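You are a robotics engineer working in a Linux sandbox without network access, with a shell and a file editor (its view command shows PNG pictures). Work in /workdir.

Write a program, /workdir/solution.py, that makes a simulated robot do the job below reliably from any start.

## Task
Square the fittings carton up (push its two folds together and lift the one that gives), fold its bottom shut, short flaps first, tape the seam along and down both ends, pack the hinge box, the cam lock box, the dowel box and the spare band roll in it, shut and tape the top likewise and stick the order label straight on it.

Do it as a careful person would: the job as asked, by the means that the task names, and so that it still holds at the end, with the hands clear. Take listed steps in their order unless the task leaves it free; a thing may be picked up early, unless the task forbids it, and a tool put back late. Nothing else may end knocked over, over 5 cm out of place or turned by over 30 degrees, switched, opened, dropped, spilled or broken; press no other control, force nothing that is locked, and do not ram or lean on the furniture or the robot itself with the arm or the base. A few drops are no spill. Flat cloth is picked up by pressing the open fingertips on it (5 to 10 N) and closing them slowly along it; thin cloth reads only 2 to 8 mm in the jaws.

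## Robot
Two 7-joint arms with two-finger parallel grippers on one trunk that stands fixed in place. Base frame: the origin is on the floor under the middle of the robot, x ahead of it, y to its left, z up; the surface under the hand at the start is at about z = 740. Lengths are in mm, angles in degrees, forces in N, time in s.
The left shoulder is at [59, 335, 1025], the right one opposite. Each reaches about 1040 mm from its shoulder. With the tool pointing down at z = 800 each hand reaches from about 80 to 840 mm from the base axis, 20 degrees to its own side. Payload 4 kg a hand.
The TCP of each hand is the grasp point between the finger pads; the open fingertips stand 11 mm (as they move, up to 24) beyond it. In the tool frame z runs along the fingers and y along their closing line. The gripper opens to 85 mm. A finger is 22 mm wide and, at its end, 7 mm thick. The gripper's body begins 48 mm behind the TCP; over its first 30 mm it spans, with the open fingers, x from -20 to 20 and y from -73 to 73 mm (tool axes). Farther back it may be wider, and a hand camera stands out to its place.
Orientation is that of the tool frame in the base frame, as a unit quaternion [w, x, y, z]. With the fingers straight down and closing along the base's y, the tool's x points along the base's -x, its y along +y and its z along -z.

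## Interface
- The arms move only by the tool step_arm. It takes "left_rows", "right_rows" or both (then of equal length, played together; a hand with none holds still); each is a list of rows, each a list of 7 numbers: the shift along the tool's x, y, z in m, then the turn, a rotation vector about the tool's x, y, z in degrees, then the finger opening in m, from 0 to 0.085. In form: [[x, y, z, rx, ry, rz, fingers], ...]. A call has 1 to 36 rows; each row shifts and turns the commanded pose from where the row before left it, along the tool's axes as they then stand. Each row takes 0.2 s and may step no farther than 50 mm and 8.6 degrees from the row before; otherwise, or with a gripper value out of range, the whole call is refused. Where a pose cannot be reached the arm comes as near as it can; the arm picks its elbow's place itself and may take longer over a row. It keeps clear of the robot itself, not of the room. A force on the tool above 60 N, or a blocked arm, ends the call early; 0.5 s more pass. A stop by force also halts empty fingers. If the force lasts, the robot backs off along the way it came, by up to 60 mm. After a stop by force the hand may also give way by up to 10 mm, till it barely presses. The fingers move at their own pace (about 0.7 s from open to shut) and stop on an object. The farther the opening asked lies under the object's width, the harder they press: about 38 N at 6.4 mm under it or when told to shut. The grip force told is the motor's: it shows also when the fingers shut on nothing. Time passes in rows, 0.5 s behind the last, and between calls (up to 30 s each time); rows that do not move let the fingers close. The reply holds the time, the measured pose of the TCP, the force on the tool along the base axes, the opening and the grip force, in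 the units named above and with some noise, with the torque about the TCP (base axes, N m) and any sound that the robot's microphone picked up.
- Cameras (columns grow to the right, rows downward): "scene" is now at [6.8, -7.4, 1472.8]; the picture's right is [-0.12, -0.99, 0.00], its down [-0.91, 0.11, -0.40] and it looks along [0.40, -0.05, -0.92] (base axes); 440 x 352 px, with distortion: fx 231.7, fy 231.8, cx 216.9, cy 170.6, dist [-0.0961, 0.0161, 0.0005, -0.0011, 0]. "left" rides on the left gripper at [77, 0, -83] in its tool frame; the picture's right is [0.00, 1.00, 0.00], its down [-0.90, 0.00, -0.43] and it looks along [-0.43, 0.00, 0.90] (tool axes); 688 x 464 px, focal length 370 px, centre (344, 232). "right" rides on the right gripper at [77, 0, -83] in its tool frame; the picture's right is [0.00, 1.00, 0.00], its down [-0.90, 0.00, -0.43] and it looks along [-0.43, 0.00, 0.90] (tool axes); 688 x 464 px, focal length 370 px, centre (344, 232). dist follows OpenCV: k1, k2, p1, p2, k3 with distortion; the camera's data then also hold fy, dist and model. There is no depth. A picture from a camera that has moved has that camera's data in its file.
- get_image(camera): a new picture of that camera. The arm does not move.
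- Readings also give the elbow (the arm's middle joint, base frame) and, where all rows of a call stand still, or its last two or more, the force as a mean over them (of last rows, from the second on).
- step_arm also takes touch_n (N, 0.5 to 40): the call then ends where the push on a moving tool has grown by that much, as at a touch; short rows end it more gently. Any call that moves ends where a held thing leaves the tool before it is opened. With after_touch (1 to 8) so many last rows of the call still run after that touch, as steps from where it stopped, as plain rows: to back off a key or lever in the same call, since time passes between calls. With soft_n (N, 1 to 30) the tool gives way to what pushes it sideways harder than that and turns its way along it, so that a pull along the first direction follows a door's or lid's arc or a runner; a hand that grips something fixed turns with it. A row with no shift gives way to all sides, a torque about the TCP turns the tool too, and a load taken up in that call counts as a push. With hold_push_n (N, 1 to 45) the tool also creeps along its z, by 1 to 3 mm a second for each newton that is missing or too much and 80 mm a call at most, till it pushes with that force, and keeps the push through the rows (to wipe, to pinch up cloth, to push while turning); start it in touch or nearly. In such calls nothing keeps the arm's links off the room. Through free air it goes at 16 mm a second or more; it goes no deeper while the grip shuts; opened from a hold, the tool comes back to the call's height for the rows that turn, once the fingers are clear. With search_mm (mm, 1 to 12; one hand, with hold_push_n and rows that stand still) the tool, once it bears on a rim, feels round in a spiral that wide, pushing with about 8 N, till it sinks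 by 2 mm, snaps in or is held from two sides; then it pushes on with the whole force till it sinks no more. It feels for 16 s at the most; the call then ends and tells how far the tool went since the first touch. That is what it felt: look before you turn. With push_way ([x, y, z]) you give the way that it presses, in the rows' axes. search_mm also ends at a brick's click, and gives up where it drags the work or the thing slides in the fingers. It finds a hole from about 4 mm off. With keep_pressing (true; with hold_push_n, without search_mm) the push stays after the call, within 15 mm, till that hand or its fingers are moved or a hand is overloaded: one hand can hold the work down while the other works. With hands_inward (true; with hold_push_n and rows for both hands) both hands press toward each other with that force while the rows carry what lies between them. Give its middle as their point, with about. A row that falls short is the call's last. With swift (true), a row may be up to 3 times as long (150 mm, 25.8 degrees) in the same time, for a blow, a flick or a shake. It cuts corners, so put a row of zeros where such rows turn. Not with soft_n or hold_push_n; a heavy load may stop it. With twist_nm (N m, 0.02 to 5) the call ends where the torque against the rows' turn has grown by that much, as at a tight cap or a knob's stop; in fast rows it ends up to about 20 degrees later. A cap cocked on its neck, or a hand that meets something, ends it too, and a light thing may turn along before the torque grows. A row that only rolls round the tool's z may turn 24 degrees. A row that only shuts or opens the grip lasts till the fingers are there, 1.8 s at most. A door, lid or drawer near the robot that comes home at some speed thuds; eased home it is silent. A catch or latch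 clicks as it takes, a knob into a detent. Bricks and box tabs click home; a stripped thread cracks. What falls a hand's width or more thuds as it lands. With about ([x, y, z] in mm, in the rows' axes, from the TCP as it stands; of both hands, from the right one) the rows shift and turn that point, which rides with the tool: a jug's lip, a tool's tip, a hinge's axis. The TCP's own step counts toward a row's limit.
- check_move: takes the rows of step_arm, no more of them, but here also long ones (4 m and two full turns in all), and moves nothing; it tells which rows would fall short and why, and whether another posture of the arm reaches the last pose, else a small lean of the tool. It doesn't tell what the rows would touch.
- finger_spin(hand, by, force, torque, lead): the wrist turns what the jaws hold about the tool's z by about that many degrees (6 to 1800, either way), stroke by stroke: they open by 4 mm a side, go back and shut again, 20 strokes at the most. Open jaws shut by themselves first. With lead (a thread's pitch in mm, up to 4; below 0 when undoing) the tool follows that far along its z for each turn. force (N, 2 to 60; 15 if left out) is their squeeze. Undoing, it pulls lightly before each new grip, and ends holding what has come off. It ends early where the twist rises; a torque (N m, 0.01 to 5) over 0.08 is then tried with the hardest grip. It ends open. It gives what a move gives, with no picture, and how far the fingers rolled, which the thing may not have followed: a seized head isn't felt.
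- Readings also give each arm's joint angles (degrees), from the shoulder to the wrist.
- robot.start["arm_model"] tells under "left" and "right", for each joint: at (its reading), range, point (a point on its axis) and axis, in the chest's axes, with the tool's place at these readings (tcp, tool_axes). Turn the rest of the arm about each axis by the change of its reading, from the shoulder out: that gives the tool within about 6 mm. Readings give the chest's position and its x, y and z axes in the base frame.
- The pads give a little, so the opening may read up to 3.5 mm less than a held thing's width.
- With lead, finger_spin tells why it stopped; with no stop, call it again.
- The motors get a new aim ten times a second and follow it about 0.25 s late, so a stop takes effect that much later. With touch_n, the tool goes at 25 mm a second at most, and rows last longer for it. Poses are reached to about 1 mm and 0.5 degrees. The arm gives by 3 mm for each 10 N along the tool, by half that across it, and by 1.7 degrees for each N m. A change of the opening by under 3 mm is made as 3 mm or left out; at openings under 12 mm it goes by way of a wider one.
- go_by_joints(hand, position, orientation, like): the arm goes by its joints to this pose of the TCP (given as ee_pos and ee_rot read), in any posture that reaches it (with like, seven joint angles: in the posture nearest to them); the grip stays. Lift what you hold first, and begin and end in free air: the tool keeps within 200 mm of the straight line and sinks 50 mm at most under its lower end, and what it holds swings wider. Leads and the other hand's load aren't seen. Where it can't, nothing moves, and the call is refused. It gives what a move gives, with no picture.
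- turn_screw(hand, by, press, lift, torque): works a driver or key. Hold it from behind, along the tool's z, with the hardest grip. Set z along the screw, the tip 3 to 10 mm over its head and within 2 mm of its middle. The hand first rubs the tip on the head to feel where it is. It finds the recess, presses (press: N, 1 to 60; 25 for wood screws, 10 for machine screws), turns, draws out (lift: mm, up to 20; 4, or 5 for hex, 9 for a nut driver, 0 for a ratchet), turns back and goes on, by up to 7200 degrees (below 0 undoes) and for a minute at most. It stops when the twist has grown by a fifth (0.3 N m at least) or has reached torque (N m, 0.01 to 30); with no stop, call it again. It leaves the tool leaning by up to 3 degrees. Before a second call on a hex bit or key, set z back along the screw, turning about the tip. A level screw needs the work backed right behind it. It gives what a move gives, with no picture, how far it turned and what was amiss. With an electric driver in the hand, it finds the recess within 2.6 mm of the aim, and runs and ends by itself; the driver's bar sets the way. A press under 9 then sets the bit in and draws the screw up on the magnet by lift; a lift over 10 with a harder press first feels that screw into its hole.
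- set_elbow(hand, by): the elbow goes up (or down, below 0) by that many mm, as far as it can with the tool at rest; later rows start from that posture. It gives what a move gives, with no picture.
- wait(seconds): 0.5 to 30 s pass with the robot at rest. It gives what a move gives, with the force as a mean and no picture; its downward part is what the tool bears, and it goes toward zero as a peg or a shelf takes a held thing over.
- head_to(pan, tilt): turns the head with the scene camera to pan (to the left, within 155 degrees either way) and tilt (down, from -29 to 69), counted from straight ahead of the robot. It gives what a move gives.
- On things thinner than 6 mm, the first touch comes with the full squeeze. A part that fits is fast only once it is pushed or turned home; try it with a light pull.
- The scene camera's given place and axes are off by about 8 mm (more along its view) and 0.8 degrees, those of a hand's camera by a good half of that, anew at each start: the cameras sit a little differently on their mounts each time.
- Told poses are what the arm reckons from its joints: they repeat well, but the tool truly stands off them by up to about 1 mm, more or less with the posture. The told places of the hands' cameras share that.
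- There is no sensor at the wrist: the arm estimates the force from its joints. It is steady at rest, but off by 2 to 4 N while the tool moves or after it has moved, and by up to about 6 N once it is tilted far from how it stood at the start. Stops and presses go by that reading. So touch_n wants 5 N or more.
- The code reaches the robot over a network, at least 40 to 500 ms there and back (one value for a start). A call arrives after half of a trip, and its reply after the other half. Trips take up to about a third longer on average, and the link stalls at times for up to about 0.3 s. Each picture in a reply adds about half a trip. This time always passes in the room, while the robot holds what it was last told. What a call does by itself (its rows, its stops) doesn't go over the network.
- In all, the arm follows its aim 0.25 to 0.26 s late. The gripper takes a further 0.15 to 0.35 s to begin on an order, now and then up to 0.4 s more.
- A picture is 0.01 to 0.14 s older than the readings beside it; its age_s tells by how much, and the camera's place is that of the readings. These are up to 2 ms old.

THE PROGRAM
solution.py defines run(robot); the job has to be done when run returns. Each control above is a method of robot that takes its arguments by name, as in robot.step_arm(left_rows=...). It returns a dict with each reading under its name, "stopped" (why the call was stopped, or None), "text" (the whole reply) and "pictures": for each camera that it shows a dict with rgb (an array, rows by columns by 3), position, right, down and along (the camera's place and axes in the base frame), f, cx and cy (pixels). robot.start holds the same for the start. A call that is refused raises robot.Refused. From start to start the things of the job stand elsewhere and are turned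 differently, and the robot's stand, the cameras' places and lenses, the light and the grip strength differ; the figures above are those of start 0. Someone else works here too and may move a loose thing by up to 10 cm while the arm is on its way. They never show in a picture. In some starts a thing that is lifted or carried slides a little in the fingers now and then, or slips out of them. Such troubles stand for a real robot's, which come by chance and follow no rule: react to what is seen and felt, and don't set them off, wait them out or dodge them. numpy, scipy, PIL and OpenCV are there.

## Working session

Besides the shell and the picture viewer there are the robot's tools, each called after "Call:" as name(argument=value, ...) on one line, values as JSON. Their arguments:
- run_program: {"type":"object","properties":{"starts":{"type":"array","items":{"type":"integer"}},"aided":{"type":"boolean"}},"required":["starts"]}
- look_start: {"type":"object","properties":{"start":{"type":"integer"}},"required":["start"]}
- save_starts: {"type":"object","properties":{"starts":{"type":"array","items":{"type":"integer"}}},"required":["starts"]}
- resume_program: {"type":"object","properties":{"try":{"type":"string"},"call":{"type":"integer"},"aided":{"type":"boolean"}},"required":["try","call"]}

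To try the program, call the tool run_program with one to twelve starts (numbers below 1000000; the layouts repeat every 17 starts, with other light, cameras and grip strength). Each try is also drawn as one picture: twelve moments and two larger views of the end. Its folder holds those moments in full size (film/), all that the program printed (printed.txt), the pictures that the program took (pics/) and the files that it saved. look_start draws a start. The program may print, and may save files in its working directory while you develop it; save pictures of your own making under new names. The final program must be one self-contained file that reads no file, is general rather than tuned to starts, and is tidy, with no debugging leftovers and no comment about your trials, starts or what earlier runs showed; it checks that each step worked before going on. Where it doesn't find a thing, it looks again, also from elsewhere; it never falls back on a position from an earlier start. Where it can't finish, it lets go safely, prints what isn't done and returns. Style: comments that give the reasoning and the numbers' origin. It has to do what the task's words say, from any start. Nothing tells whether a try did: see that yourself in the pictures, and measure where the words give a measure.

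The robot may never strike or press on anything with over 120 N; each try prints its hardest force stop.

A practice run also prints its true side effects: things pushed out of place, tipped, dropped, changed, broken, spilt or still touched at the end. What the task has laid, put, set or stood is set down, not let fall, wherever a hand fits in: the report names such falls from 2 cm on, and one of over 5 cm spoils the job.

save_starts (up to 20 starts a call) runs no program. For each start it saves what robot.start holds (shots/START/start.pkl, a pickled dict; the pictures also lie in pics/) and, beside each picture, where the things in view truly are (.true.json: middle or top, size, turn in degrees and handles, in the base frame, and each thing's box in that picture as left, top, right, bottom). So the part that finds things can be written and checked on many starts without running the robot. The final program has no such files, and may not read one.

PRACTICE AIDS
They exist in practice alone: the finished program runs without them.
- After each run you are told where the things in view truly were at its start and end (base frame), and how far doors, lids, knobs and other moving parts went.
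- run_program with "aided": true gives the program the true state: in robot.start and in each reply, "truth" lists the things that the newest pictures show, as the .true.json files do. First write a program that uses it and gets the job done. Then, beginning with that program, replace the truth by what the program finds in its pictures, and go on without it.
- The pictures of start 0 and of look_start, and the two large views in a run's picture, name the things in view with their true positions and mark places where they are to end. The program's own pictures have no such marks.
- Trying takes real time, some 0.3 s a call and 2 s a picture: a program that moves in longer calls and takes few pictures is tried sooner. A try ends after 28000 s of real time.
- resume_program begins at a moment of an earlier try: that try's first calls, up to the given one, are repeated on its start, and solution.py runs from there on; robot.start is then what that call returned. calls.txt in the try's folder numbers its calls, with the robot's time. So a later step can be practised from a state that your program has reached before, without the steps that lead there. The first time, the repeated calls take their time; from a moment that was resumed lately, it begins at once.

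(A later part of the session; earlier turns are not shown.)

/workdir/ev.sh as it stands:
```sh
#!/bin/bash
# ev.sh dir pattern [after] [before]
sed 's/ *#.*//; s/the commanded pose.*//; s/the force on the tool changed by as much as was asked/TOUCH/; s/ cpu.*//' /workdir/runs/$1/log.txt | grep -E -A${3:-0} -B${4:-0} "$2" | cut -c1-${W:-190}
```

```bash
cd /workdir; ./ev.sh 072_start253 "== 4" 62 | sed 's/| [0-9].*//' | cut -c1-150
```

```text
== 4 tape the bottom call 197
198 hold_shut:1478  l[543 166 1053] e[0 1 0] F[-0 1 0] g56/0 r[561 -18 1130] e[0 -1 -0] F[1 -0 1] g85/0 
  see carton 0.9 l+r+s sh [94] [617 135 864] y-19.6 form 4 [1 75 74 53 52] moved [-0 -4] 0 err [1 0] 0.4
202 hold_shut:1479  l[542 161 993] e[-0 -0 -0] F[-0 -0 2] g56/0 
203 hold_shut:1480  l[543 160 933] e[1 -2 11] F[-2 2 20] g59/8 
204 take_gun:1489  r[614 -351 1018] e[0 0 1] F[-0 1 1] g50/0 
  see tape g 0.9 r sh [94] [614 -351 740] y1.3   moved [0 -0] -0 
206 take_gun:1489  r[614 -351 847] e[-0 0 -0] F[-2 0 1] g50/0 
  see tape g 0.9 r sh [85] [614 -351 740] y1.4   moved [0 -0] 0 err [1 -1] 0.4
208 take_gun:1490  r[613 -351 776] e[-0 -0 -0] F[-0 0 1] g50/0 
209 take_gun:1491  r[614 -351 777] e[-0 -0 -0] F[0 1 1] g22/20 
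  fit slide [0 -0 0] -0.0 [-0.1  0.   0.8  1.3] 93.1 116
  -> gun_slide [-0.1  0.   0.8]
  true gun: dx -0.2 z at centre -0.1 turn 0.1
  lift right 0 0
212 lift_gun:1503  r[613 -351 807] e[-1 0 -0] F[-1 0 -4] g22/20 
213 lift_gun:1504  r[614 -351 1077] e[0 0 -0] F[-0 1 -4] g22/20 
214 tape_seam:1579  r[794 64 1132] e[-1 1 -2] F[-1 -5 0] g22/20 
  fit slide [0 -0 0] -0.0 [ -0.2   0.  -25.4  -5.5] 12.7 118
  -> gun_slide None
  true gun: dx -2.5 z at centre 32.0 turn -41.3
!! Trying to tape the bottom: the tape gun has slid in the fingers.
217 let_go:2384  r[794 64 1180] e[0 -0 -0] F[-0 -4 -0] g22/20 
218 let_go:2384  l[536 164 1084] e[-0 2 -10] F[-1 -1 0] g59/0 
219 by_joints:388 J l[537 163 1094] e[0 1 -0] F[0 -1 0] g59/0 
220 let_go:2385  l[500 310 1080] e[-0 0 0] F[-0 -0 0] g59/0 
221 lay_gun:1519  r[614 -350 1076] e[1 0 -1] F[-0 1 -3] g22/20 
  fit slide [0 0 0] 0.0 [  8.5   0.  -25.8  -4.6] 16.7 126
  -> gun_slide None
  true gun: dx -2.9 z at centre 31.9 turn -41.2
224 lay_gun:1525  r[616 -351 898] e[2 -0 1] F[-2 -0 0] g22/20 
225 lay_gun:1525  r[616 -350 796] e[2 1 -1] F[-1 1 1] g22/20 
226 lay_gun:1534  r[616 -350 778] e[2 0 0] F[0 -0 2] g22/20 
227 lay_gun:1536  r[615 -350 776] e[2 1 -1] F[-1 1 -0] g50/0 
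228 lay_gun:1538  r[615 -350 1016] e[1 1 -1] F[0 2 2] g50/0 
229 put_gun_down:2302  r[501 -410 1078] e[1 0 -2] F[-2 2 -0] g50/0 
230 let_go:2388  r[500 -410 1080] e[-0 0 0] F[0 0 -0] g50/0 
231 vantages:1084  l[630 254 1082] e[-0 0 -1] F[-1 -1 1] g85/0 r[630 -455 1083] e[0 -1 -0] F[0 1 1] g85/0 
  see carton 0.9 l+r+s sh [88 88 88 88 88 71 71 71 70 69] [611 136 864] y-20.4 form 4 [0 80 75 53 53] moved [-6 0] -1 
  see hinge  0.9 l+r+s sh [86] [720 416 740] y0.1   moved [-3 -0] 0 err [-2 1] 0.1
  see cam lo 0.8 l+r+s sh [82] [602 428 740] y0.0   moved [-1 -0] 0 err [-2 -0] 0.0
  see dowel  0.9 l+r+s sh [91] [793 321 740] y0.5   moved [-2 1] 1 err [-2 1] 0.5
  see spare  0.0 l+r+s sh [30 13 27 9 31 20 27 13 0 0 0] [507 416 740] y0.0   moved [0 0] 0 err [-2 0] 2.0
  see order  0.8 l+r+s sh [82] [553 -516 815] y-341.2   moved [0 -0] 0 err [-2 -2] -0.2
235 vantages:1084  l[601 54 1084] e[1 -0 1] F[-0 -1 0] g85/0 r[600 -254 1084] e[-1 0 0] F[-1 0 1] g85/0 
  see spare  0.0 l+r+s sh [33 11 23 30 25 24 24 13 0 0 0] [507 416 740] y0.0   moved [0 0] 0 err [-2 0] 2.0
239 vantages:1084  l[770 164 1081] e[-0 0 -2] F[0 -1 0] g85/0 r[770 -364 1082] e[-0 -1 -1] F[-1 -0 0] g85/0 
  see spare  0.0 l+r+s sh [30 21 23 22 16 20 13 0 0 0 0] [507 416 740] y0.0   moved [0 0] 0 err [-2 0] 2.0
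243 vantages:1084  l[490 164 1084] e[0 -0 1] F[-1 0 1] g85/0 r[490 -364 1084] e[0 -0 1] F[0 0 2] g85/0 
  see spare  0.9 l+r+s sh [85] [507 416 740] y0.0   moved [-0 -0] 0 err [-2 -0] 2.0
247 vantages:1084  l[631 254 1083] e[0 0 -1] F[1 -1 2] g85/0 r[631 -454 1083] e[1 0 0] F[-1 0 1] g85/0 
251 find_fallen_gun:1643  l[500 310 1081] e[0 0 1] F[1 -1 0] g85/0 
252 find_fallen_gun:1646  r[635 -411 1041] e[0 -0 1] F[-1 -1 -1] g85/0 
254 find_fallen_gun:1646  r[635 -253 1041] e[0 0 1] F[-2 1 -0] g85/0 
  fallen True near [706 -332 775] sh [64 64 60 41 40] [616 -351 740] y2 [29 -0 -1] true [655 -331 769] y2 t0
256 pick_gun_up:1680  l[500 310 1079] e[-0 0 -1] F[-0 -1 1] g85/0 
257 pick_gun_up:1682  r[585 -351 1026] e[-1 -0 -0] F[0 1 0] g46/0 
258 pick_gun_up:1683  r[586 -350 846] e[1 1 -1] F[-0 1 1] g46/0 
259 pick_gun_up:1683  r[586 -352 776] e[1 -0 -1] F[-1 2 2] g46/0 
260 pick_gun_up:1684  r[586 -352 776] e[1 -0 -0] F[-0 3 2] g22/20 
  lift right 0 0
261 lift_gun:1503  r[586 -352 806] e[1 -0 -0] F[-0 0 -3] g22/20 
262 lift_gun:1504  r[588 -352 1135] e[2 -0 -1] F[0 -0 -5] g22/20 
--
== 4 tape the bottom call 269
270 hold_shut:1478  l[537 163 1052] e[0 -0 -1] F[-1 0 2] g56/0 r[553 -21 1132] e[0 -1 2] F[-0 0 1] g85/0 
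  see carton 0.9 l+r+s sh [93 94 94 94 74 83 83 83 11 83] [613 136 864] y-20.0 form 4 [1 75 74 54 52] moved [2 1] 0 err [0 0] -0.0
274 hold_shut:1479  l[539 164 993] e[0 0 0] F[-1 0 1] g56/0 
275 hold_shut:1480  l[540 163 934] e[1 -1 11] F[-0 1 21] g58/6 
276 take_gun:1489  r[613 -351 1016] e[-1 1 -1] F[-1 0 1] g50/0 
  see tape g 1.0 r sh [96] [613 -352 740] y1.6   moved [-0 0] 0 
278 take_gun:1489  r[613 -352 847] e[-1 -0 -0] F[-2 1 -0] g50/0 
  see tape g 0.8 r sh [84] [613 -353 740] y1.7   moved [-0 -1] 0 err [-1 -1] -0.3
280 take_gun:1490  r[613 -352 777] e[-0 0 0] F[-0 0 1] g50/0 
281 take_gun:1491  r[613 -352 778] e[-1 0 0] F[-0 1 2] g22/20 
  fit slide [0 -0 0] -0.0 [ 0.7  0.  -0.   1.3] 93.3 119
  -> gun_slide [ 0.7  0.  -0. ]
  true gun: dx 0.7 z at centre 0.6 turn -0.0
  lift right 0 0
284 lift_gun:1503  r[613 -353 808] e[-1 -1 1] F[-1 1 -4] g22/20 
285 lift_gun:1504  r[614 -352 1077] e[0 0 0] F[0 0 -4] g22/20 
286 tape_seam:1579  r[792 63 1133] e[1 -0 -1] F[1 -6 -1] g22/19 
  fit slide [0 -0 0] -0.0 [ -1.5   0.  -26.4  -5.6] 11.7 120
  -> gun_slide None
  true gun: dx -3.7 z at centre 33.9 turn -42.3
!! Trying to tape the bottom: the tape gun has slid in the fingers.
289 let_go:2384  r[792 63 1180] e[-0 0 0] F[0 -5 -1] g22/20 
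290 let_go:2384  l[534 166 1084] e[2 0 -10] F[-0 -0 2] g59/0 
291 let_go:2385  l[501 310 1070] e[1 0 -10] F[0 -1 0] g59/0 
292 lay_gun:1519  r[615 -351 1076] e[1 0 -1] F[2 -1 -3] g22/19 
  fit slide [0 0 0] 0.0 [ 12.7   0.  -16.6  -5.2] 18.5 119
  -> gun_slide None
  true gun: dx -3.0 z at centre 33.9 turn -42.4
295 lay_gun:1525  r[614 -351 897] e[0 0 0] F[-0 0 -1] g22/20 
296 lay_gun:1525  r[614 -351 795] e[1 -0 -2] F[0 -0 -1] g22/20 
297 lay_gun:1534  r[614 -351 778] e[0 -1 1] F[-2 1 4] g22/20 
298 lay_gun:1536  r[614 -352 778] e[0 -1 1] F[-0 1 2] g50/0 
299 lay_gun:1538  r[614 -349 1017] e[0 1 -0] F[1 -0 1] g50/0 
300 put_gun_down:2302  r[500 -409 1080] e[0 1 -0] F[0 1 2] g50/0 
301 let_go:2388  r[501 -410 1080] e[1 0 0] F[-0 1 0] g50/0 
302 vantages:1084  l[630 254 1084] e[-0 -0 0] F[-1 -1 -0] g85/0 r[630 -455 1082] e[-1 -1 -1] F[-1 1 -0] g85/0 
  see carton 0.9 l+r+s sh [88 88 88 88 29 70 70 70 13 70] [607 137 864] y-20.8 form 4 [0 80 75 53 53] moved [-6 0] -1 
  see hinge  0.9 l+r+s sh [86] [721 415 740] y0.2   moved [0 -0] 0 err [-1 0] 0.2
  see cam lo 0.8 l+r+s sh [78] [602 427 740] y0.3   moved [-0 -0] 0 err [-2 -1] 0.3
  see dowel  0.9 l+r+s sh [91] [793 320 740] y0.8   moved [-0 -0] 0 err [-2 0] 0.8
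  see spare  0.0 l+r+s sh [33 12 33 8 26 33 20 13 0 0 0] [507 416 740] y0.0   moved [0 0] 0 err [-2 -0] 2.0
  see order  0.8 l+r+s sh [82] [553 -516 815] y-341.2   moved [-0 0] -0 err [-2 -2] -0.2
306 vantages:1084  l[601 54 1084] e[0 -0 0] F[0 -0 2] g85/0 r[601 -254 1085] e[1 0 1] F[-1 -1 1] g85/0 
  see spare  0.0 l+r+s sh [27 17 22 28 21 27 27 13 0 0 0] [507 416 740] y0.0   moved [0 0] 0 err [-2 -0] 2.0
310 vantages:1084  l[770 165 1083] e[-1 1 -0] F[0 -1 1] g85/0 r[770 -363 1083] e[0 1 0] F[0 -0 -1] g85/0 
  see spare  0.0 l+r+s sh [27 17 24 19 22 11 13 0 0 0 0] [507 416 740] y0.0   moved [0 0] 0 err [-2 -0] 2.0
314 vantages:1084  l[491 164 1084] e[0 -0 1] F[1 -2 1] g85/0 r[490 -364 1083] e[-1 -1 -0] F[0 0 -0] g85/0 
  see spare  0.8 l+r+s sh [83] [507 416 740] y0.0   moved [-0 -0] 0 err [-2 -0] 2.0
318 vantages:1084  l[630 254 1083] e[-1 1 -0] F[-0 -0 1] g85/0 r[631 -454 1083] e[0 -1 -0] F[-0 -1 -0] g85/0 
322 find_fallen_gun:1643  l[500 309 1080] e[-0 -1 0] F[-0 -0 1] g85/0 
323 find_fallen_gun:1646  r[643 -410 1041] e[0 1 0] F[-1 -1 1] g85/0 
325 find_fallen_gun:1646  r[644 -253 1041] e[1 -0 1] F[-2 2 0] g85/0 
  fallen True near [714 -332 775] sh [63 63 63 63 63] [615 -352 740] y1 [29 0 1] true [654 -333 769] y1 t0
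327 pick_gun_up:1680  l[500 310 1080] e[0 0 0] F[0 -0 0] g85/0 
328 pick_gun_up:1682  r[585 -354 1027] e[0 0 0] F[-0 -0 0] g46/0 
329 pick_gun_up:1683  r[585 -354 852] e[-0 -1 0] F[0 -1 0] g46/0 
330 pick_gun_up:1683  r[584 -354 777] e[-1 -0 0] F[0 -0 2] g46/0 
331 pick_gun_up:1684  r[585 -354 778] e[-0 -0 1] F[0 0 2] g22/20 
  lift right 0 0
332 lift_gun:1503  r[584 -354 807] e[-1 -1 1] F[-1 1 -2] g22/20 
333 lift_gun:1504  r[584 -355 1137] e[-1 -2 1] F[0 1 -2] g22/20 
  -> pick_gun_up True
--
== 4 tape the bottom call 340
341 hold_shut:1478  l[532 165 1053] e[-1 0 0] F[-1 1 0] g56/0 r[545 -22 1133] e[-3 -2 3] F[0 -0 0] g85/0 
  see carton 0.9 l+r+s sh [93 93 93 93 93 83 83 83 18 83] [608 137 864] y-20.5 form 4 [0 75 74 53 52] moved [2 1] 0 err [-1 0] 0.5
345 hold_shut:1479  l[534 164 993] e[-0 -1 -0] F[0 -1 0] g56/0 
346 hold_shut:1480  l[535 164 933] e[1 -1 11] F[-2 1 21] g59/7 
347 take_gun:1489  r[613 -352 1017] e[-2 0 -0] F[-1 1 0] g50/0 
  see tape g 1.0 r sh [95] [615 -352 740] y1.3   moved [0 -0] 0 
349 take_gun:1489  r[615 -351 848] e[-0 1 0] F[-0 1 0] g50/0 
  see tape g 0.9 r sh [86] [615 -353 740] y1.5   moved [0 -0] 0 err [0 -2] 0.5
351 take_gun:1490  r[615 -351 777] e[-0 1 0] F[-0 -0 1] g50/0 
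352 take_gun:1491  r[615 -351 778] e[-0 1 1] F[-2 -1 3] g22/19 
  fit slide [0 -0 0] -0.0 [ 1.   0.  -0.5  1.3] 95.8 120
  -> gun_slide [ 1.   0.  -0.5]
  true gun: dx 0.3 z at centre 1.2 turn -0.2
  lift right 0 0
355 lift_gun:1503  r[615 -352 808] e[-0 0 1] F[-0 0 -3] g22/20 
356 lift_gun:1504  r[615 -352 1077] e[0 0 -0] F[1 1 -4] g22/20 
357 tape_seam:1579  r[786 63 1134] e[1 0 0] F[1 -5 -0] g22/20 
358 by_joints:388 J r[785 63 1133] e[-0 0 -0] F[-1 -3 -1] g22/20 
  fit slide [0 -0 0] -0.0 [ 14.5   0.  -16.7  -4.5] 11.7 120
  -> gun_slide None
  true gun: dx -3.7 z at centre 33.8 turn -42.1
!! Trying to tape the bottom: the tape gun has slid in the fingers.
361 let_go:2384  r[785 63 1180] e[0 0 0] F[-0 -5 -2] g22/20 
362 let_go:2384  l[529 167 1084] e[1 1 -10] F[0 -1 0] g60/0 
363 let_go:2385  l[502 310 1070] e[2 0 -10] F[-0 -0 -0] g60/0 
364 lay_gun:1519  r[614 -352 1078] e[1 -1 0] F[-1 2 -5] g22/20 
  fit slide [0 0 0] 0.0 [  4.4   0.  -25.2  -6.2] 13.8 123
  -> gun_slide None
  true gun: dx -3.0 z at centre 34.5 turn -42.5
367 lay_gun:1525  r[614 -352 902] e[0 -0 1] F[-2 2 0] g22/20 
368 lay_gun:1525  r[614 -351 797] e[1 -0 0] F[-0 1 -3] g22/20 
369 lay_gun:1534  r[615 -351 779] e[1 -1 2] F[-1 -0 1] g22/20 
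370 lay_gun:1536  r[615 -351 778] e[1 -1 1] F[-0 0 -0] g50/0 
371 lay_gun:1538  r[614 -351 1018] e[1 -0 1] F[-1 1 1] g50/0 
372 put_gun_down:2302  r[501 -411 1081] e[1 -1 1] F[-0 0 -0] g50/0 
373 let_go:2388  r[500 -410 1080] e[0 0 -0] F[-0 0 -0] g50/0 
374 vantages:1084  l[630 254 1084] e[-1 0 1] F[-1 -0 1] g85/0 r[630 -454 1083] e[-0 -0 -1] F[-0 1 0] g85/0 
  see carton 0.9 l+r+s sh [87 87 87 87 11 71 71 71 20 70] [602 138 864] y-20.7 form 4 [0 81 74 53 54] moved [-7 1] -0 
  see hinge  0.8 l+r+s sh [84] [720 415 740] y0.0   moved [-0 -0] -0 err [-2 0] 0.0
  see cam lo 0.8 l+r+s sh [85] [602 427 740] y0.1   moved [-0 0] -0 err [-2 -1] 0.1
  see dowel  0.9 l+r+s sh [92] [793 321 740] y0.7   moved [-0 0] -0 err [-2 1] 0.7
  see spare  0.0 l+r+s sh [33 12 30 9 23 18 23 13 0 0 0] [507 416 740] y0.0   moved [0 0] 0 err [-2 -0] 2.0
  see order  0.8 l+r+s sh [82] [553 -516 815] y-341.2   moved [-0 0] 0 err [-2 -2] -0.2
378 vantages:1084  l[601 53 1083] e[0 -1 -0] F[-0 -1 0] g85/0 r[601 -254 1083] e[0 0 -0] F[-2 -2 -0] g85/0 
  see spare  0.0 l+r+s sh [27 22 24 29 30 26 15 13 0 0 0] [507 416 740] y0.0   moved [0 0] 0 err [-2 -0] 2.0
382 vantages:1084  l[771 164 1084] e[0 0 1] F[0 -1 -0] g85/0 r[770 -364 1083] e[-1 0 0] F[-1 0 -1] g85/0 
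  see spare  0.0 l+r+s sh [27 17 22 15 24 14 13 0 0 0 0] [507 416 740] y0.0   moved [0 0] 0 err [-2 -0] 2.0
386 vantages:1084  l[490 165 1083] e[-0 1 -0] F[0 -1 1] g85/0 r[491 -365 1082] e[0 -1 -1] F[-1 1 -0] g85/0 
  see spare  0.8 l+r+s sh [83] [507 415 740] y0.0   moved [0 -0] 0 err [-2 -1] 2.0
390 vantages:1084  l[630 254 1083] e[-0 0 0] F[-0 0 0] g85/0 r[631 -453 1083] e[0 1 0] F[-1 -0 0] g85/0 
394 find_fallen_gun:1643  l[500 309 1080] e[0 -1 0] F[0 -1 1] g85/0 
395 find_fallen_gun:1646  r[643 -411 1041] e[-0 -0 1] F[-1 0 0] g85/0 
397 find_fallen_gun:1646  r[643 -253 1040] e[0 0 -0] F[-1 1 0] g85/0 
  fallen True near [714 -332 775] sh [64 63 60 60 57] [616 -352 740] y1 [28 -0 0] true [655 -332 769] y1 t0
399 pick_gun_up:1680  l[500 310 1080] e[-0 0 0] F[0 -1 1] g85/0 
400 pick_gun_up:1682  r[586 -353 1026] e[-0 -0 1] F[-0 1 -0] g46/0 
401 pick_gun_up:1683  r[586 -353 851] e[-0 -0 0] F[-2 -2 2] g46/0 
402 pick_gun_up:1683  r[586 -353 776] e[-0 0 1] F[-2 -0 1] g46/0 
403 pick_gun_up:1684  r[586 -353 777] e[-0 -0 1] F[-2 -0 0] g22/20 
  lift right 0 0
404 lift_gun:1503  r[586 -353 807] e[-1 -1 1] F[-1 0 -2] g22/20 
405 lift_gun:1504  r[586 -354 1136] e[-0 -1 1] F[-1 0 -5] g22/20 
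--
== 4 tape the bottom call 412
413 hold_shut:1478  l[527 166 1052] e[-1 -1 -0] F[-1 -0 2] g56/0 r[543 -18 1133] e[0 -1 3] F[-1 1 1] g85/0 
  see carton 1.0 l+r+s sh [95 95 95 95 15 84 84 84 14 84] [604 139 864] y-20.3 form 4 [0 82 75 54 52] moved [2 1] 0 err [-0 0] 0.7
417 hold_shut:1479  l[530 168 993] e[0 1 -0] F[-0 -0 1] g56/0 
418 hold_shut:1480  l[531 166 934] e[1 -1 11] F[-1 1 20] g59/6 
419 take_gun:1489  r[614 -352 1018] e[0 -0 1] F[-2 -0 -1] g50/0 
  see tape g 1.0 r sh [96] [614 -352 740] y1.2   moved [-0 0] 0 
421 take_gun:1489  r[613 -350 847] e[-0 1 0] F[-1 1 0] g50/0 
  see tape g 0.9 r sh [87] [614 -353 740] y1.4   moved [0 -1] 0 err [1 -1] 0.4
423 take_gun:1490  r[614 -350 776] e[-0 1 -0] F[-1 -0 -0] g50/0 
424 take_gun:1491  r[614 -351 777] e[0 1 0] F[-2 -0 0] g22/20 
  fit slide [0 -0 0] -0.0 [ 0.3  0.  -0.1  1.5] 96.6 117
  -> gun_slide [ 0.3  0.  -0.1]
  true gun: dx 0.3 z at centre 0.3 turn -0.3
  lift right 0 0
427 lift_gun:1503  r[614 -351 807] e[-0 1 0] F[-2 1 -3] g22/20 
428 lift_gun:1504  r[614 -352 1077] e[-0 -0 -0] F[-1 1 -5] g22/20 
429 tape_seam:1579  r[781 66 1135] e[-0 1 1] F[-0 -5 -2] g22/20 
  fit slide [0 -0 0] -0.0 [ -0.5   0.  -25.7  -5.5] 12.0 117
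  -> gun_slide None
  true gun: dx -3.1 z at centre 31.7 turn -42.1
!! Trying to tape the bottom: the tape gun has slid in the fingers.
432 let_go:2384  r[781 65 1180] e[0 -1 -0] F[-0 -7 -1] g22/20 
433 let_go:2384  l[525 170 1083] e[1 1 -11] F[-1 0 0] g59/0 
434 let_go:2385  l[502 312 1069] e[2 2 -11] F[1 -0 0] g59/0 
435 lay_gun:1519  r[614 -351 1075] e[0 -0 -2] F[-1 0 -4] g22/20 
  fit slide [0 0 0] 0.0 [  8.2   0.  -26.4  -4.2] 15.6 128
  -> gun_slide None
  true gun: dx -2.3 z at centre 31.5 turn -41.4
438 lay_gun:1525  r[614 -351 896] e[1 -0 -0] F[-0 0 1] g22/20 
439 lay_gun:1525  r[614 -351 795] e[1 -0 -2] F[-0 0 -1] g22/20 
< truncated lines 225-334 >
...-14 1122] e[1 0 0] F[-1 -1 -1] g85/0 
572 hold_shut:1478  l[544 167 1053] e[0 -0 -0] F[0 -0 0] g56/0 r[561 -17 1130] e[0 -0 -0] F[-2 -1 1] g85/0 
  see carton 0.9 l+r+s sh [93 93 93 93 93 83 83 11 15 83] [618 139 864] y-20.2 form 4 [0 75 75 52 52] moved [-0 -1] -0 err [-0 -0] -0.2
576 hold_shut:1479  l[544 166 993] e[-0 -1 0] F[-1 -0 2] g56/0 
577 hold_shut:1480  l[544 165 934] e[1 -1 11] F[-2 -0 19] g58/3 
578 take_gun:1489  r[613 -350 1018] e[-1 -0 1] F[-1 -0 -0] g50/0 
  see tape g 1.0 r sh [96] [615 -349 740] y1.7   moved [-0 0] -0 
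580 take_gun:1489  r[614 -349 847] e[-1 0 -0] F[1 1 0] g50/0 
  see tape g 0.8 r sh [85] [615 -350 740] y1.9   moved [-0 -0] 0 err [0 -1] -0.1
582 take_gun:1490  r[614 -350 777] e[-0 -0 -0] F[-2 0 0] g50/0 
583 take_gun:1491  r[615 -350 777] e[-0 -0 0] F[-2 1 0] g22/20 
  fit slide [0 -0 0] -0.0 [0.4 0.  0.2 1.1] 95.7 117
  -> gun_slide [0.4 0.  0.2]
  true gun: dx -0.1 z at centre 0.3 turn -0.0
  lift right 0 0
586 lift_gun:1503  r[615 -350 807] e[0 -0 0] F[-1 -1 -3] g22/20 
587 lift_gun:1504  r[614 -349 1077] e[-1 0 0] F[-1 0 -5] g22/20 
588 tape_seam:1579  r[795 65 1133] e[-0 -0 -1] F[0 -5 -2] g22/20 
589 by_joints:388 J r[794 65 1133] e[-0 -0 -1] F[-1 -4 -3] g22/20 
  fit slide [0 -0 0] -0.0 [ 14.4   0.  -16.3  -4.3] 13.4 119
  -> gun_slide None
  true gun: dx -3.2 z at centre 33.8 turn -42.6
!! Trying to tape the bottom: the tape gun has slid in the fingers.
592 let_go:2384  r[795 65 1180] e[0 0 0] F[0 -5 -2] g22/20 
593 let_go:2384  l[537 168 1084] e[-1 1 -10] F[-1 -1 -1] g58/0 
594 let_go:2385  l[499 311 1070] e[-1 1 -10] F[-0 -0 2] g58/0 
595 lay_gun:1519  r[614 -350 1078] e[-0 0 1] F[-2 -1 -5] g22/20 
  fit slide [0 0 0] 0.0 [  7.2   0.  -23.2  -6. ] 13.8 123
  -> gun_slide None
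  true gun: dx -3.0 z at centre 33.7 turn -42.6
598 lay_gun:1525  r[614 -350 905] e[1 0 5] F[-4 0 3] g22/19 
599 lay_gun:1525  r[614 -352 798] e[0 -1 1] F[-1 -0 -2] g22/20 
600 lay_gun:1534  r[614 -352 778] e[-0 -1 1] F[0 -1 -2] g22/20 
601 lay_gun:1536  r[613 -352 778] e[-0 -1 1] F[-1 -0 0] g50/0 
602 lay_gun:1538  r[613 -349 1018] e[-1 2 1] F[-1 -1 -1] g50/0 
603 put_gun_down:2302  r[500 -407 1081] e[0 3 1] F[-2 -1 1] g50/0 
604 let_go:2388  r[499 -410 1081] e[-1 0 1] F[-2 -2 -0] g50/0 
605 vantages:1084  l[631 255 1082] e[1 1 -1] F[-1 -1 1] g85/0 r[631 -454 1082] e[0 -0 -1] F[-2 -0 -0] g85/0 
  see carton 1.0 l+r+s sh [96 96 96 96 96 77 77 77 10 77] [611 138 864] y-20.9 form 4 [0 80 75 53 53] moved [-7 -1] -1 
  see hinge  0.9 l+r+s sh [86] [720 415 740] y0.2   moved [-0 -0] 0 err [-2 0] 0.2
  see cam lo 0.8 l+r+s sh [83] [602 427 740] y0.3   moved [0 0] 0 err [-2 -1] 0.3
  see dowel  0.9 l+r+s sh [92] [793 320 740] y0.8   moved [0 -0] 0 err [-2 0] 0.8
  see spare  0.0 l+r+s sh [27 12 33 11 28 33 19 13 0 0 0] [507 416 740] y0.0   moved [0 0] 0 err [-2 -0] 2.0
  see order  0.8 l+r+s sh [82] [553 -516 815] y-341.2   moved [0 -0] -0 err [-2 -2] -0.2
609 vantages:1084  l[601 53 1083] e[1 -1 -0] F[0 -1 0] g85/0 r[601 -254 1084] e[0 -0 1] F[-2 -3 1] g85/0 
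  see spare  0.0 l+r+s sh [33 16 22 29 13 24 21 13 0 0 0] [507 416 740] y0.0   moved [0 0] 0 err [-2 -0] 2.0
613 vantages:1084  l[769 165 1084] e[-1 1 0] F[-1 -2 1] g85/0 r[771 -364 1083] e[0 -0 -0] F[-1 -0 -0] g85/0 
  see spare  0.0 l+r+s sh [33 21 21 23 20 23 13 0 0 0 0] [507 416 740] y0.0   moved [0 0] 0 err [-2 -0] 2.0
617 vantages:1084  l[490 163 1084] e[-0 -1 1] F[-0 0 1] g85/0 r[490 -364 1083] e[-0 0 -0] F[-2 -2 1] g85/0 
  see spare  0.8 l+r+s sh [83] [507 416 740] y0.0   moved [-0 -0] 0 err [-2 -0] 2.0
621 vantages:1084  l[631 254 1082] e[1 0 -1] F[-1 -2 0] g85/0 r[630 -455 1084] e[-0 -1 1] F[-1 1 0] g85/0 
--
== 4 tape the bottom call 643
644 hold_shut:1478  l[538 167 1053] e[1 0 -0] F[-1 0 1] g56/0 r[551 -19 1128] e[-1 -1 -2] F[-1 -2 1] g85/0 
  see carton 0.9 l+r+s sh [94 94 94 94 72 84 84 84 15 84] [613 139 864] y-20.7 form 4 [0 75 75 53 52] moved [2 1] 0 err [-0 -0] 0.3
648 hold_shut:1479  l[539 167 993] e[-0 0 0] F[-1 -1 1] g56/0 
649 hold_shut:1480  l[539 166 934] e[0 -1 11] F[-2 -0 20] g59/7 
650 take_gun:1489  r[616 -354 1018] e[-0 -0 1] F[-2 -1 -0] g50/0 
  see tape g 1.0 r sh [95] [617 -354 740] y1.2   moved [-0 0] 0 
652 take_gun:1489  r[616 -354 847] e[-0 -1 0] F[-1 -1 0] g50/0 
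  see tape g 0.9 r sh [85] [617 -355 740] y1.4   moved [-0 -1] 0 err [0 -1] 0.4
654 take_gun:1490  r[617 -355 777] e[1 -1 -0] F[-1 0 1] g50/0 
655 take_gun:1491  r[617 -355 777] e[0 -1 0] F[-2 1 2] g22/20 
  fit slide [0 -0 0] -0.0 [0.1 0.  0.  1.3] 96.6 117
  -> gun_slide [0.1 0.  0. ]
  true gun: dx -0.6 z at centre 0.4 turn -0.5
  lift right 0 0
658 lift_gun:1503  r[617 -355 807] e[0 -1 -0] F[-1 0 -4] g22/20 
659 lift_gun:1504  r[616 -353 1077] e[-1 1 -0] F[-1 0 -4] g22/20 
660 tape_seam:1579  r[789 63 1132] e[-1 -0 -2] F[-1 -5 -1] g22/20 
  fit slide [0 -0 0] -0.0 [ -1.3   0.  -25.9  -5.4] 12.6 119
  -> gun_slide None
  true gun: dx -4.1 z at centre 31.9 turn -41.7
!! Trying to tape the bottom: the tape gun has slid in the fingers.
663 let_go:2384  r[789 63 1180] e[0 0 0] F[-0 -4 -2] g22/20 
664 let_go:2384  l[533 169 1083] e[0 1 -11] F[-1 -1 0] g59/0 
665 let_go:2385  l[500 311 1070] e[0 1 -10] F[0 -0 1] g59/0 
666 lay_gun:1519  r[613 -350 1077] e[-0 1 -0] F[-2 1 -6] g22/20 
  fit slide [0 0 0] 0.0 [ 10.9   0.  -20.9  -4.4] 13.9 122
  -> gun_slide None
  true gun: dx -2.8 z at centre 32.8 turn -41.9
669 lay_gun:1525  r[613 -350 898] e[-1 1 1] F[-2 0 0] g22/20 
670 lay_gun:1525  r[613 -349 796] e[-0 2 -1] F[-3 0 -3] g22/20 
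671 lay_gun:1534  r[614 -350 778] e[0 1 1] F[-1 -1 2] g22/20 
672 lay_gun:1536  r[614 -350 777] e[0 1 -0] F[-0 -0 1] g50/0 
673 lay_gun:1538  r[613 -349 1016] e[-1 2 -0] F[0 -0 -0] g50/0 
674 put_gun_down:2302  r[499 -409 1080] e[-1 1 -0] F[-2 -0 -1] g50/0 
675 let_go:2388  r[500 -409 1080] e[-0 1 -0] F[-1 -1 -1] g50/0 
676 vantages:1084  l[630 254 1083] e[0 -0 -0] F[-0 -1 -1] g85/0 r[631 -454 1082] e[1 -0 -1] F[-1 -0 -1] g85/0 
  see carton 0.9 l+r+s sh [91 91 91 91 10 72 72 72 13 71] [606 140 864] y-20.6 form 4 [0 81 75 53 53] moved [-7 2] 0 
  see hinge  0.9 l+r+s sh [86] [721 415 740] y0.2   moved [0 0] 0 err [-1 0] 0.2
  see cam lo 0.8 l+r+s sh [83] [602 427 740] y0.3   moved [0 0] -0 err [-2 -1] 0.3
  see dowel  0.9 l+r+s sh [92] [793 320 740] y0.6   moved [0 -0] -0 err [-2 0] 0.6
  see spare  0.0 l+r+s sh [33 12 33 6 26 32 12 13 0 0 0] [507 416 740] y0.0   moved [0 0] 0 err [-2 -0] 2.0
  see order  0.8 l+r+s sh [82] [553 -516 815] y-341.3   moved [0 0] -0 err [-2 -2] -0.3
680 vantages:1084  l[599 53 1084] e[-1 -1 1] F[0 -1 0] g85/0 r[601 -254 1084] e[0 0 1] F[-1 -1 -1] g85/0 
  see spare  0.0 l+r+s sh [33 14 27 25 15 22 20 13 0 0] [507 416 740] y0.0   moved [0 0] 0 err [-2 -0] 2.0
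684 vantages:1084  l[771 165 1083] e[0 1 0] F[-2 -1 1] g85/0 r[771 -364 1083] e[0 -0 -0] F[-1 -2 -0] g85/0 
  see spare  0.0 l+r+s sh [30 17 20 18 20 24 13 0 0 0 0] [507 416 740] y0.0   moved [0 0] 0 err [-2 -0] 2.0
688 vantages:1084  l[490 164 1082] e[-1 -0 -1] F[-1 -1 1] g85/0 r[490 -364 1084] e[-0 -0 1] F[-0 -0 -1] g85/0 
  see spare  0.8 l+r+s sh [83] [507 415 740] y0.0   moved [0 -0] 0 err [-2 -1] 2.0
692 vantages:1084  l[631 254 1083] e[1 -0 -0] F[0 -1 1] g85/0 r[631 -454 1083] e[0 -1 -0] F[-2 -1 0] g85/0 
696 find_fallen_gun:1643  l[499 309 1081] e[-1 -1 1] F[0 -1 0] g85/0 
697 find_fallen_gun:1646  r[635 -411 1041] e[0 -0 1] F[-1 -0 -1] g85/0 
699 find_fallen_gun:1646  r[635 -254 1041] e[0 -0 1] F[-1 0 -2] g85/0 
  fallen True near [706 -332 775] sh [63 63 62 62 53] [614 -351 740] y1 [29 -0 -1] true [653 -331 769] y1 t0
701 pick_gun_up:1680  l[500 310 1080] e[-0 0 -0] F[-0 -2 1] g85/0 
702 pick_gun_up:1682  r[584 -350 1025] e[1 -0 -1] F[0 -0 0] g46/0 
703 pick_gun_up:1683  r[582 -351 845] e[-1 -1 -1] F[-1 -0 1] g46/0 
704 pick_gun_up:1683  r[583 -353 775] e[-1 -2 -1] F[-1 2 2] g46/0 
705 pick_gun_up:1684  r[583 -352 776] e[-0 -1 0] F[-1 3 2] g22/19 
  lift right 0 0
706 lift_gun:1503  r[583 -353 806] e[-1 -2 -0] F[0 -0 -4] g22/19 
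707 lift_gun:1504  r[582 -352 1136] e[-2 -1 -0] F[-0 0 -5] g22/20 
  -> pick_gun_up True
--
== 4 tape the bottom call 714
715 hold_shut:1478  l[532 168 1053] e[-0 -0 -0] F[-0 0 1] g56/0 r[546 -18 1131] e[-1 -3 1] F[-0 0 1] g85/0 
  see carton 0.9 l+r+s sh [95 95 95 95 85 82 82 82 9 82] [608 141 864] y-20.5 form 4 [0 81 75 53 52] moved [2 1] 0 err [-0 0] 0.5
719 hold_shut:1479  l[533 169 992] e[-1 0 -1] F[-0 -1 1] g56/0 
720 hold_shut:1480  l[534 168 933] e[-0 -0 10] F[-3 1 22] g59/7 
721 take_gun:1489  r[616 -351 1019] e[1 -0 2] F[-1 0 0] g50/0 
  see tape g 1.0 r sh [95] [615 -351 740] y1.2   moved [0 -0] -0 
723 take_gun:1489  r[615 -351 846] e[-0 0 -1] F[-0 -0 1] g50/0 
  see tape g 0.9 r sh [87] [615 -352 740] y1.3   moved [-0 -0] 0 err [0 -1] 0.3
725 take_gun:1490  r[615 -352 777] e[-0 -0 -0] F[-2 0 0] g50/0 
726 take_gun:1491  r[614 -351 777] e[-0 -0 0] F[-1 0 3] g22/20 
  fit slide [0 -0 0] -0.0 [0.7 0.  0.6 1.2] 97.4 116
  -> gun_slide [0.7 0.  0.6]
  true gun: dx 0.1 z at centre 0.1 turn -0.2
  lift right 0 0
729 lift_gun:1503  r[615 -351 807] e[0 0 -0] F[-0 0 -4] g22/20 
730 lift_gun:1504  r[615 -350 1076] e[0 1 -1] F[-1 2 -4] g22/20 
731 tape_seam:1579  r[784 67 1132] e[-1 1 -1] F[-1 -5 -3] g22/20 
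  fit slide [0 -0 0] -0.0 [ 15.1   0.  -16.1  -4.2] 12.6 119
  -> gun_slide None
  true gun: dx -2.7 z at centre 32.2 turn -41.5
!! Trying to tape the bottom: the tape gun has slid in the fingers.
734 let_go:2384  r[784 68 1180] e[-0 0 -0] F[1 -5 -2] g22/20 
735 let_go:2384  l[527 171 1084] e[-0 0 -10] F[-0 -1 1] g59/0 
736 let_go:2385  l[500 310 1071] e[0 0 -9] F[-0 -1 2] g59/0 
737 lay_gun:1519  r[613 -351 1078] e[-0 -0 1] F[-0 -1 -4] g22/19 
  fit slide [0 0 0] 0.0 [  5.5   0.  -24.1  -6.1] 14.1 128
  -> gun_slide None
  true gun: dx -2.9 z at centre 32.6 turn -41.9
740 lay_gun:1525  r[614 -350 904] e[-0 0 4] F[-4 0 3] g22/20 
741 lay_gun:1525  r[614 -351 798] e[-0 -0 1] F[-2 1 -2] g22/19 
742 lay_gun:1534  r[614 -351 778] e[-0 -0 1] F[2 -0 -1] g22/20 
743 lay_gun:1536  r[614 -351 778] e[-0 -0 1] F[-0 -0 0] g50/0 
744 lay_gun:1538  r[613 -351 1019] e[-0 -0 2] F[-1 0 0] g50/0 
745 put_gun_down:2302  r[500 -410 1082] e[-0 -0 2] F[-2 1 -0] g50/0 
746 let_go:2388  r[501 -410 1080] e[1 -0 0] F[-2 0 0] g50/0 
747 vantages:1084  l[630 253 1082] e[-0 -1 -1] F[0 -1 2] g85/0 r[630 -454 1083] e[-1 0 -1] F[-2 -1 -2] g85/0 
  see carton 0.9 l+r+s sh [89 89 89 89 13 70 70 70 13 71] [601 142 864] y-20.6 form 4 [0 81 74 53 53] moved [-6 1] -0 
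  see hinge  0.9 l+r+s sh [86] [721 415 740] y0.2   moved [0 -0] -0 err [-1 0] 0.2
  see cam lo 0.8 l+r+s sh [81] [602 427 740] y-0.2   moved [-0 -0] -0 err [-2 -1] -0.2
  see dowel  0.9 l+r+s sh [92] [793 320 740] y0.8   moved [-0 0] 0 err [-2 0] 0.8
  see spare  0.0 l+r+s sh [27 12 27 9 22 29 15 13 0 0 0] [507 415 740] y0.0   moved [0 0] 0 err [-2 -1] 2.0
  see order  0.8 l+r+s sh [82] [553 -516 815] y-341.4   moved [-0 0] -0 err [-2 -2] -0.4
751 vantages:1084  l[601 54 1082] e[1 0 -1] F[0 -0 0] g85/0 r[600 -254 1083] e[-0 -0 -0] F[0 -1 -1] g85/0 
  see spare  0.0 l+r+s sh [30 16 22 31 26 27 22 13 0 0 0] [507 415 740] y0.0   moved [0 0] 0 err [-2 -1] 2.0
755 vantages:1084  l[769 165 1083] e[-1 1 -0] F[-0 0 2] g85/0 r[771 -364 1083] e[1 -0 -1] F[-1 -0 -1] g85/0 
  see spare  0.0 l+r+s sh [27 21 20 21 17 20 13 0 0 0 0] [507 415 740] y0.0   moved [0 0] 0 err [-2 -1] 2.0
759 vantages:1084  l[491 164 1083] e[1 0 0] F[0 -1 0] g85/0 r[489 -364 1083] e[-1 0 -0] F[-2 -1 -1] g85/0 
  see spare  0.9 l+r+s sh [87] [507 415 740] y0.0   moved [0 0] 0 err [-2 -1] 2.0
763 vantages:1084  l[631 254 1083] e[0 -0 0] F[-1 -1 1] g85/0 r[630 -454 1082] e[-1 0 -1] F[-1 1 0] g85/0 
767 find_fallen_gun:1643  l[500 310 1080] e[0 0 0] F[0 -1 0] g85/0 
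768 find_fallen_gun:1646  r[635 -411 1042] e[0 0 1] F[-1 -1 -0] g85/0 
770 find_fallen_gun:1646  r[636 -253 1042] e[1 -0 1] F[-1 1 -1] g85/0 
  fallen True near [706 -332 775] sh [63 63 63 63 63] [614 -352 740] y1 [29 -0 -1] true [653 -332 769] y1 t0
772 pick_gun_up:1680  l[500 309 1080] e[0 -1 0] F[-1 -1 0] g85/0 
773 pick_gun_up:1682  r[584 -352 1025] e[1 0 -1] F[-1 -0 -1] g46/0 
774 pick_gun_up:1683  r[584 -352 845] e[0 -0 -1] F[0 -0 1] g46/0 
775 pick_gun_up:1683  r[585 -352 775] e[1 0 -1] F[0 0 1] g46/0 
776 pick_gun_up:1684  r[585 -352 776] e[1 1 -1] F[0 2 1] g22/20 
  lift right 0 0
777 lift_gun:1503  r[585 -353 805] e[0 -0 -1] F[-1 1 -3] g22/20 
778 lift_gun:1504  r[585 -353 1135] e[1 -0 -1] F[-3 0 -5] g22/20 
  -> pick_gun_up True
--
== 4 tape the bottom call 785
786 hold_shut:1478  l[526 170 1052] e[-1 0 -1] F[-1 -0 1] g56/0 r[541 -14 1130] e[-1 -1 -0] F[1 0 -1] g85/0 
  see carton 0.9 l+r+s sh [94 94 94 94 72 82 82 82 7 82] [603 143 864] y-20.4 form 4 [0 81 75 54 52] moved [2 1] 0 err [-0 0] 0.6
790 hold_shut:1479  l[529 171 993] e[0 0 0] F[-1 -1 1] g56/0 
791 hold_shut:1480  l[530 171 933] e[1 -0 10] F[-1 1 19] g59/7 
792 take_gun:1489  r[614 -352 1016] e[-1 0 -2] F[0 1 2] g50/0 
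  see tape g 0.9 r sh [94] [614 -352 740] y1.6   moved [-0 -0] -0 
794 take_gun:1489  r[613 -352 846] e[-1 -1 -1] F[0 0 -1] g50/0 
  see tape g 0.9 r sh [86] [614 -352 740] y1.8   moved [0 -0] 0 err [-0 -1] -0.2
796 take_gun:1490  r[613 -353 777] e[-1 -1 0] F[1 1 0] g50/0 
797 take_gun:1491  r[613 -353 776] e[-1 -1 -0] F[-2 0 0] g22/20 
  fit slide [0 -0 0] -0.0 [1.5 0.  1.2 1. ] 95.8 118
  -> gun_slide [1.5 0.  1.2]
  true gun: dx 1.6 z at centre -0.6 turn 0.0
  lift right 0 0
800 lift_gun:1503  r[614 -353 807] e[-1 -1 -0] F[-0 0 -4] g22/20 
801 lift_gun:1504  r[616 -352 1077] e[1 -0 0] F[0 1 -5] g22/20 
802 tape_seam:1579  r[781 69 1132] e[1 -0 -2] F[1 -5 -1] g22/20 
803 by_joints:388 J r[781 69 1133] e[1 -0 -0] F[-0 -4 -2] g22/20 
  fit slide [0 -0 0] -0.0 [ -0.4   0.  -24.4  -5.2] 11.9 118
  -> gun_slide None
  true gun: dx -2.6 z at centre 32.6 turn -41.5
!! Trying to tape the bottom: the tape gun has slid in the fingers.
806 let_go:2384  r[781 69 1180] e[-0 0 0] F[0 -5 -2] g22/20 
807 let_go:2384  l[523 173 1084] e[-0 0 -10] F[-1 -1 -1] g59/0 
808 let_go:2385  l[500 311 1071] e[0 1 -9] F[-1 -0 2] g59/0 
809 lay_gun:1519  r[611 -350 1077] e[-2 1 0] F[0 1 -4] g22/20 
  fit slide [0 0 0] 0.0 [  7.7   0.  -21.5  -5.4] 14.8 122
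  -> gun_slide None
  true gun: dx -1.0 z at centre 32.3 turn -41.3
812 lay_gun:1525  r[611 -350 902] e[-2 0 2] F[-1 1 0] g22/20 
813 lay_gun:1525  r[612 -350 798] e[-2 1 1] F[-2 0 -1] g22/20 
814 lay_gun:1534  r[611 -350 778] e[-3 0 1] F[1 -0 -2] g22/20 
815 lay_gun:1536  r[611 -350 778] e[-3 1 0] F[0 0 -0] g50/0 
816 lay_gun:1538  r[610 -349 1018] e[-3 1 2] F[-1 0 0] g50/0 
817 put_gun_down:2302  r[497 -408 1081] e[-3 2 1] F[-1 -1 -1] g50/0 
818 let_go:2388  r[500 -410 1080] e[0 -0 -0] F[-1 -0 0] g50/0 
!! Not done: tape the bottom; turn it over; stand it upright; pack it and fold the short top flaps; fold the long top flaps; tape the top; stick the l
table 434 -700 500 [(np.float64(920.92), np.float64(-291.0)), (np.float64(869.32), np.float64(139.0))] {'scene': [-0.3, -3.4, 2.2, 0.4, -0.0, 0.1], 'l
```

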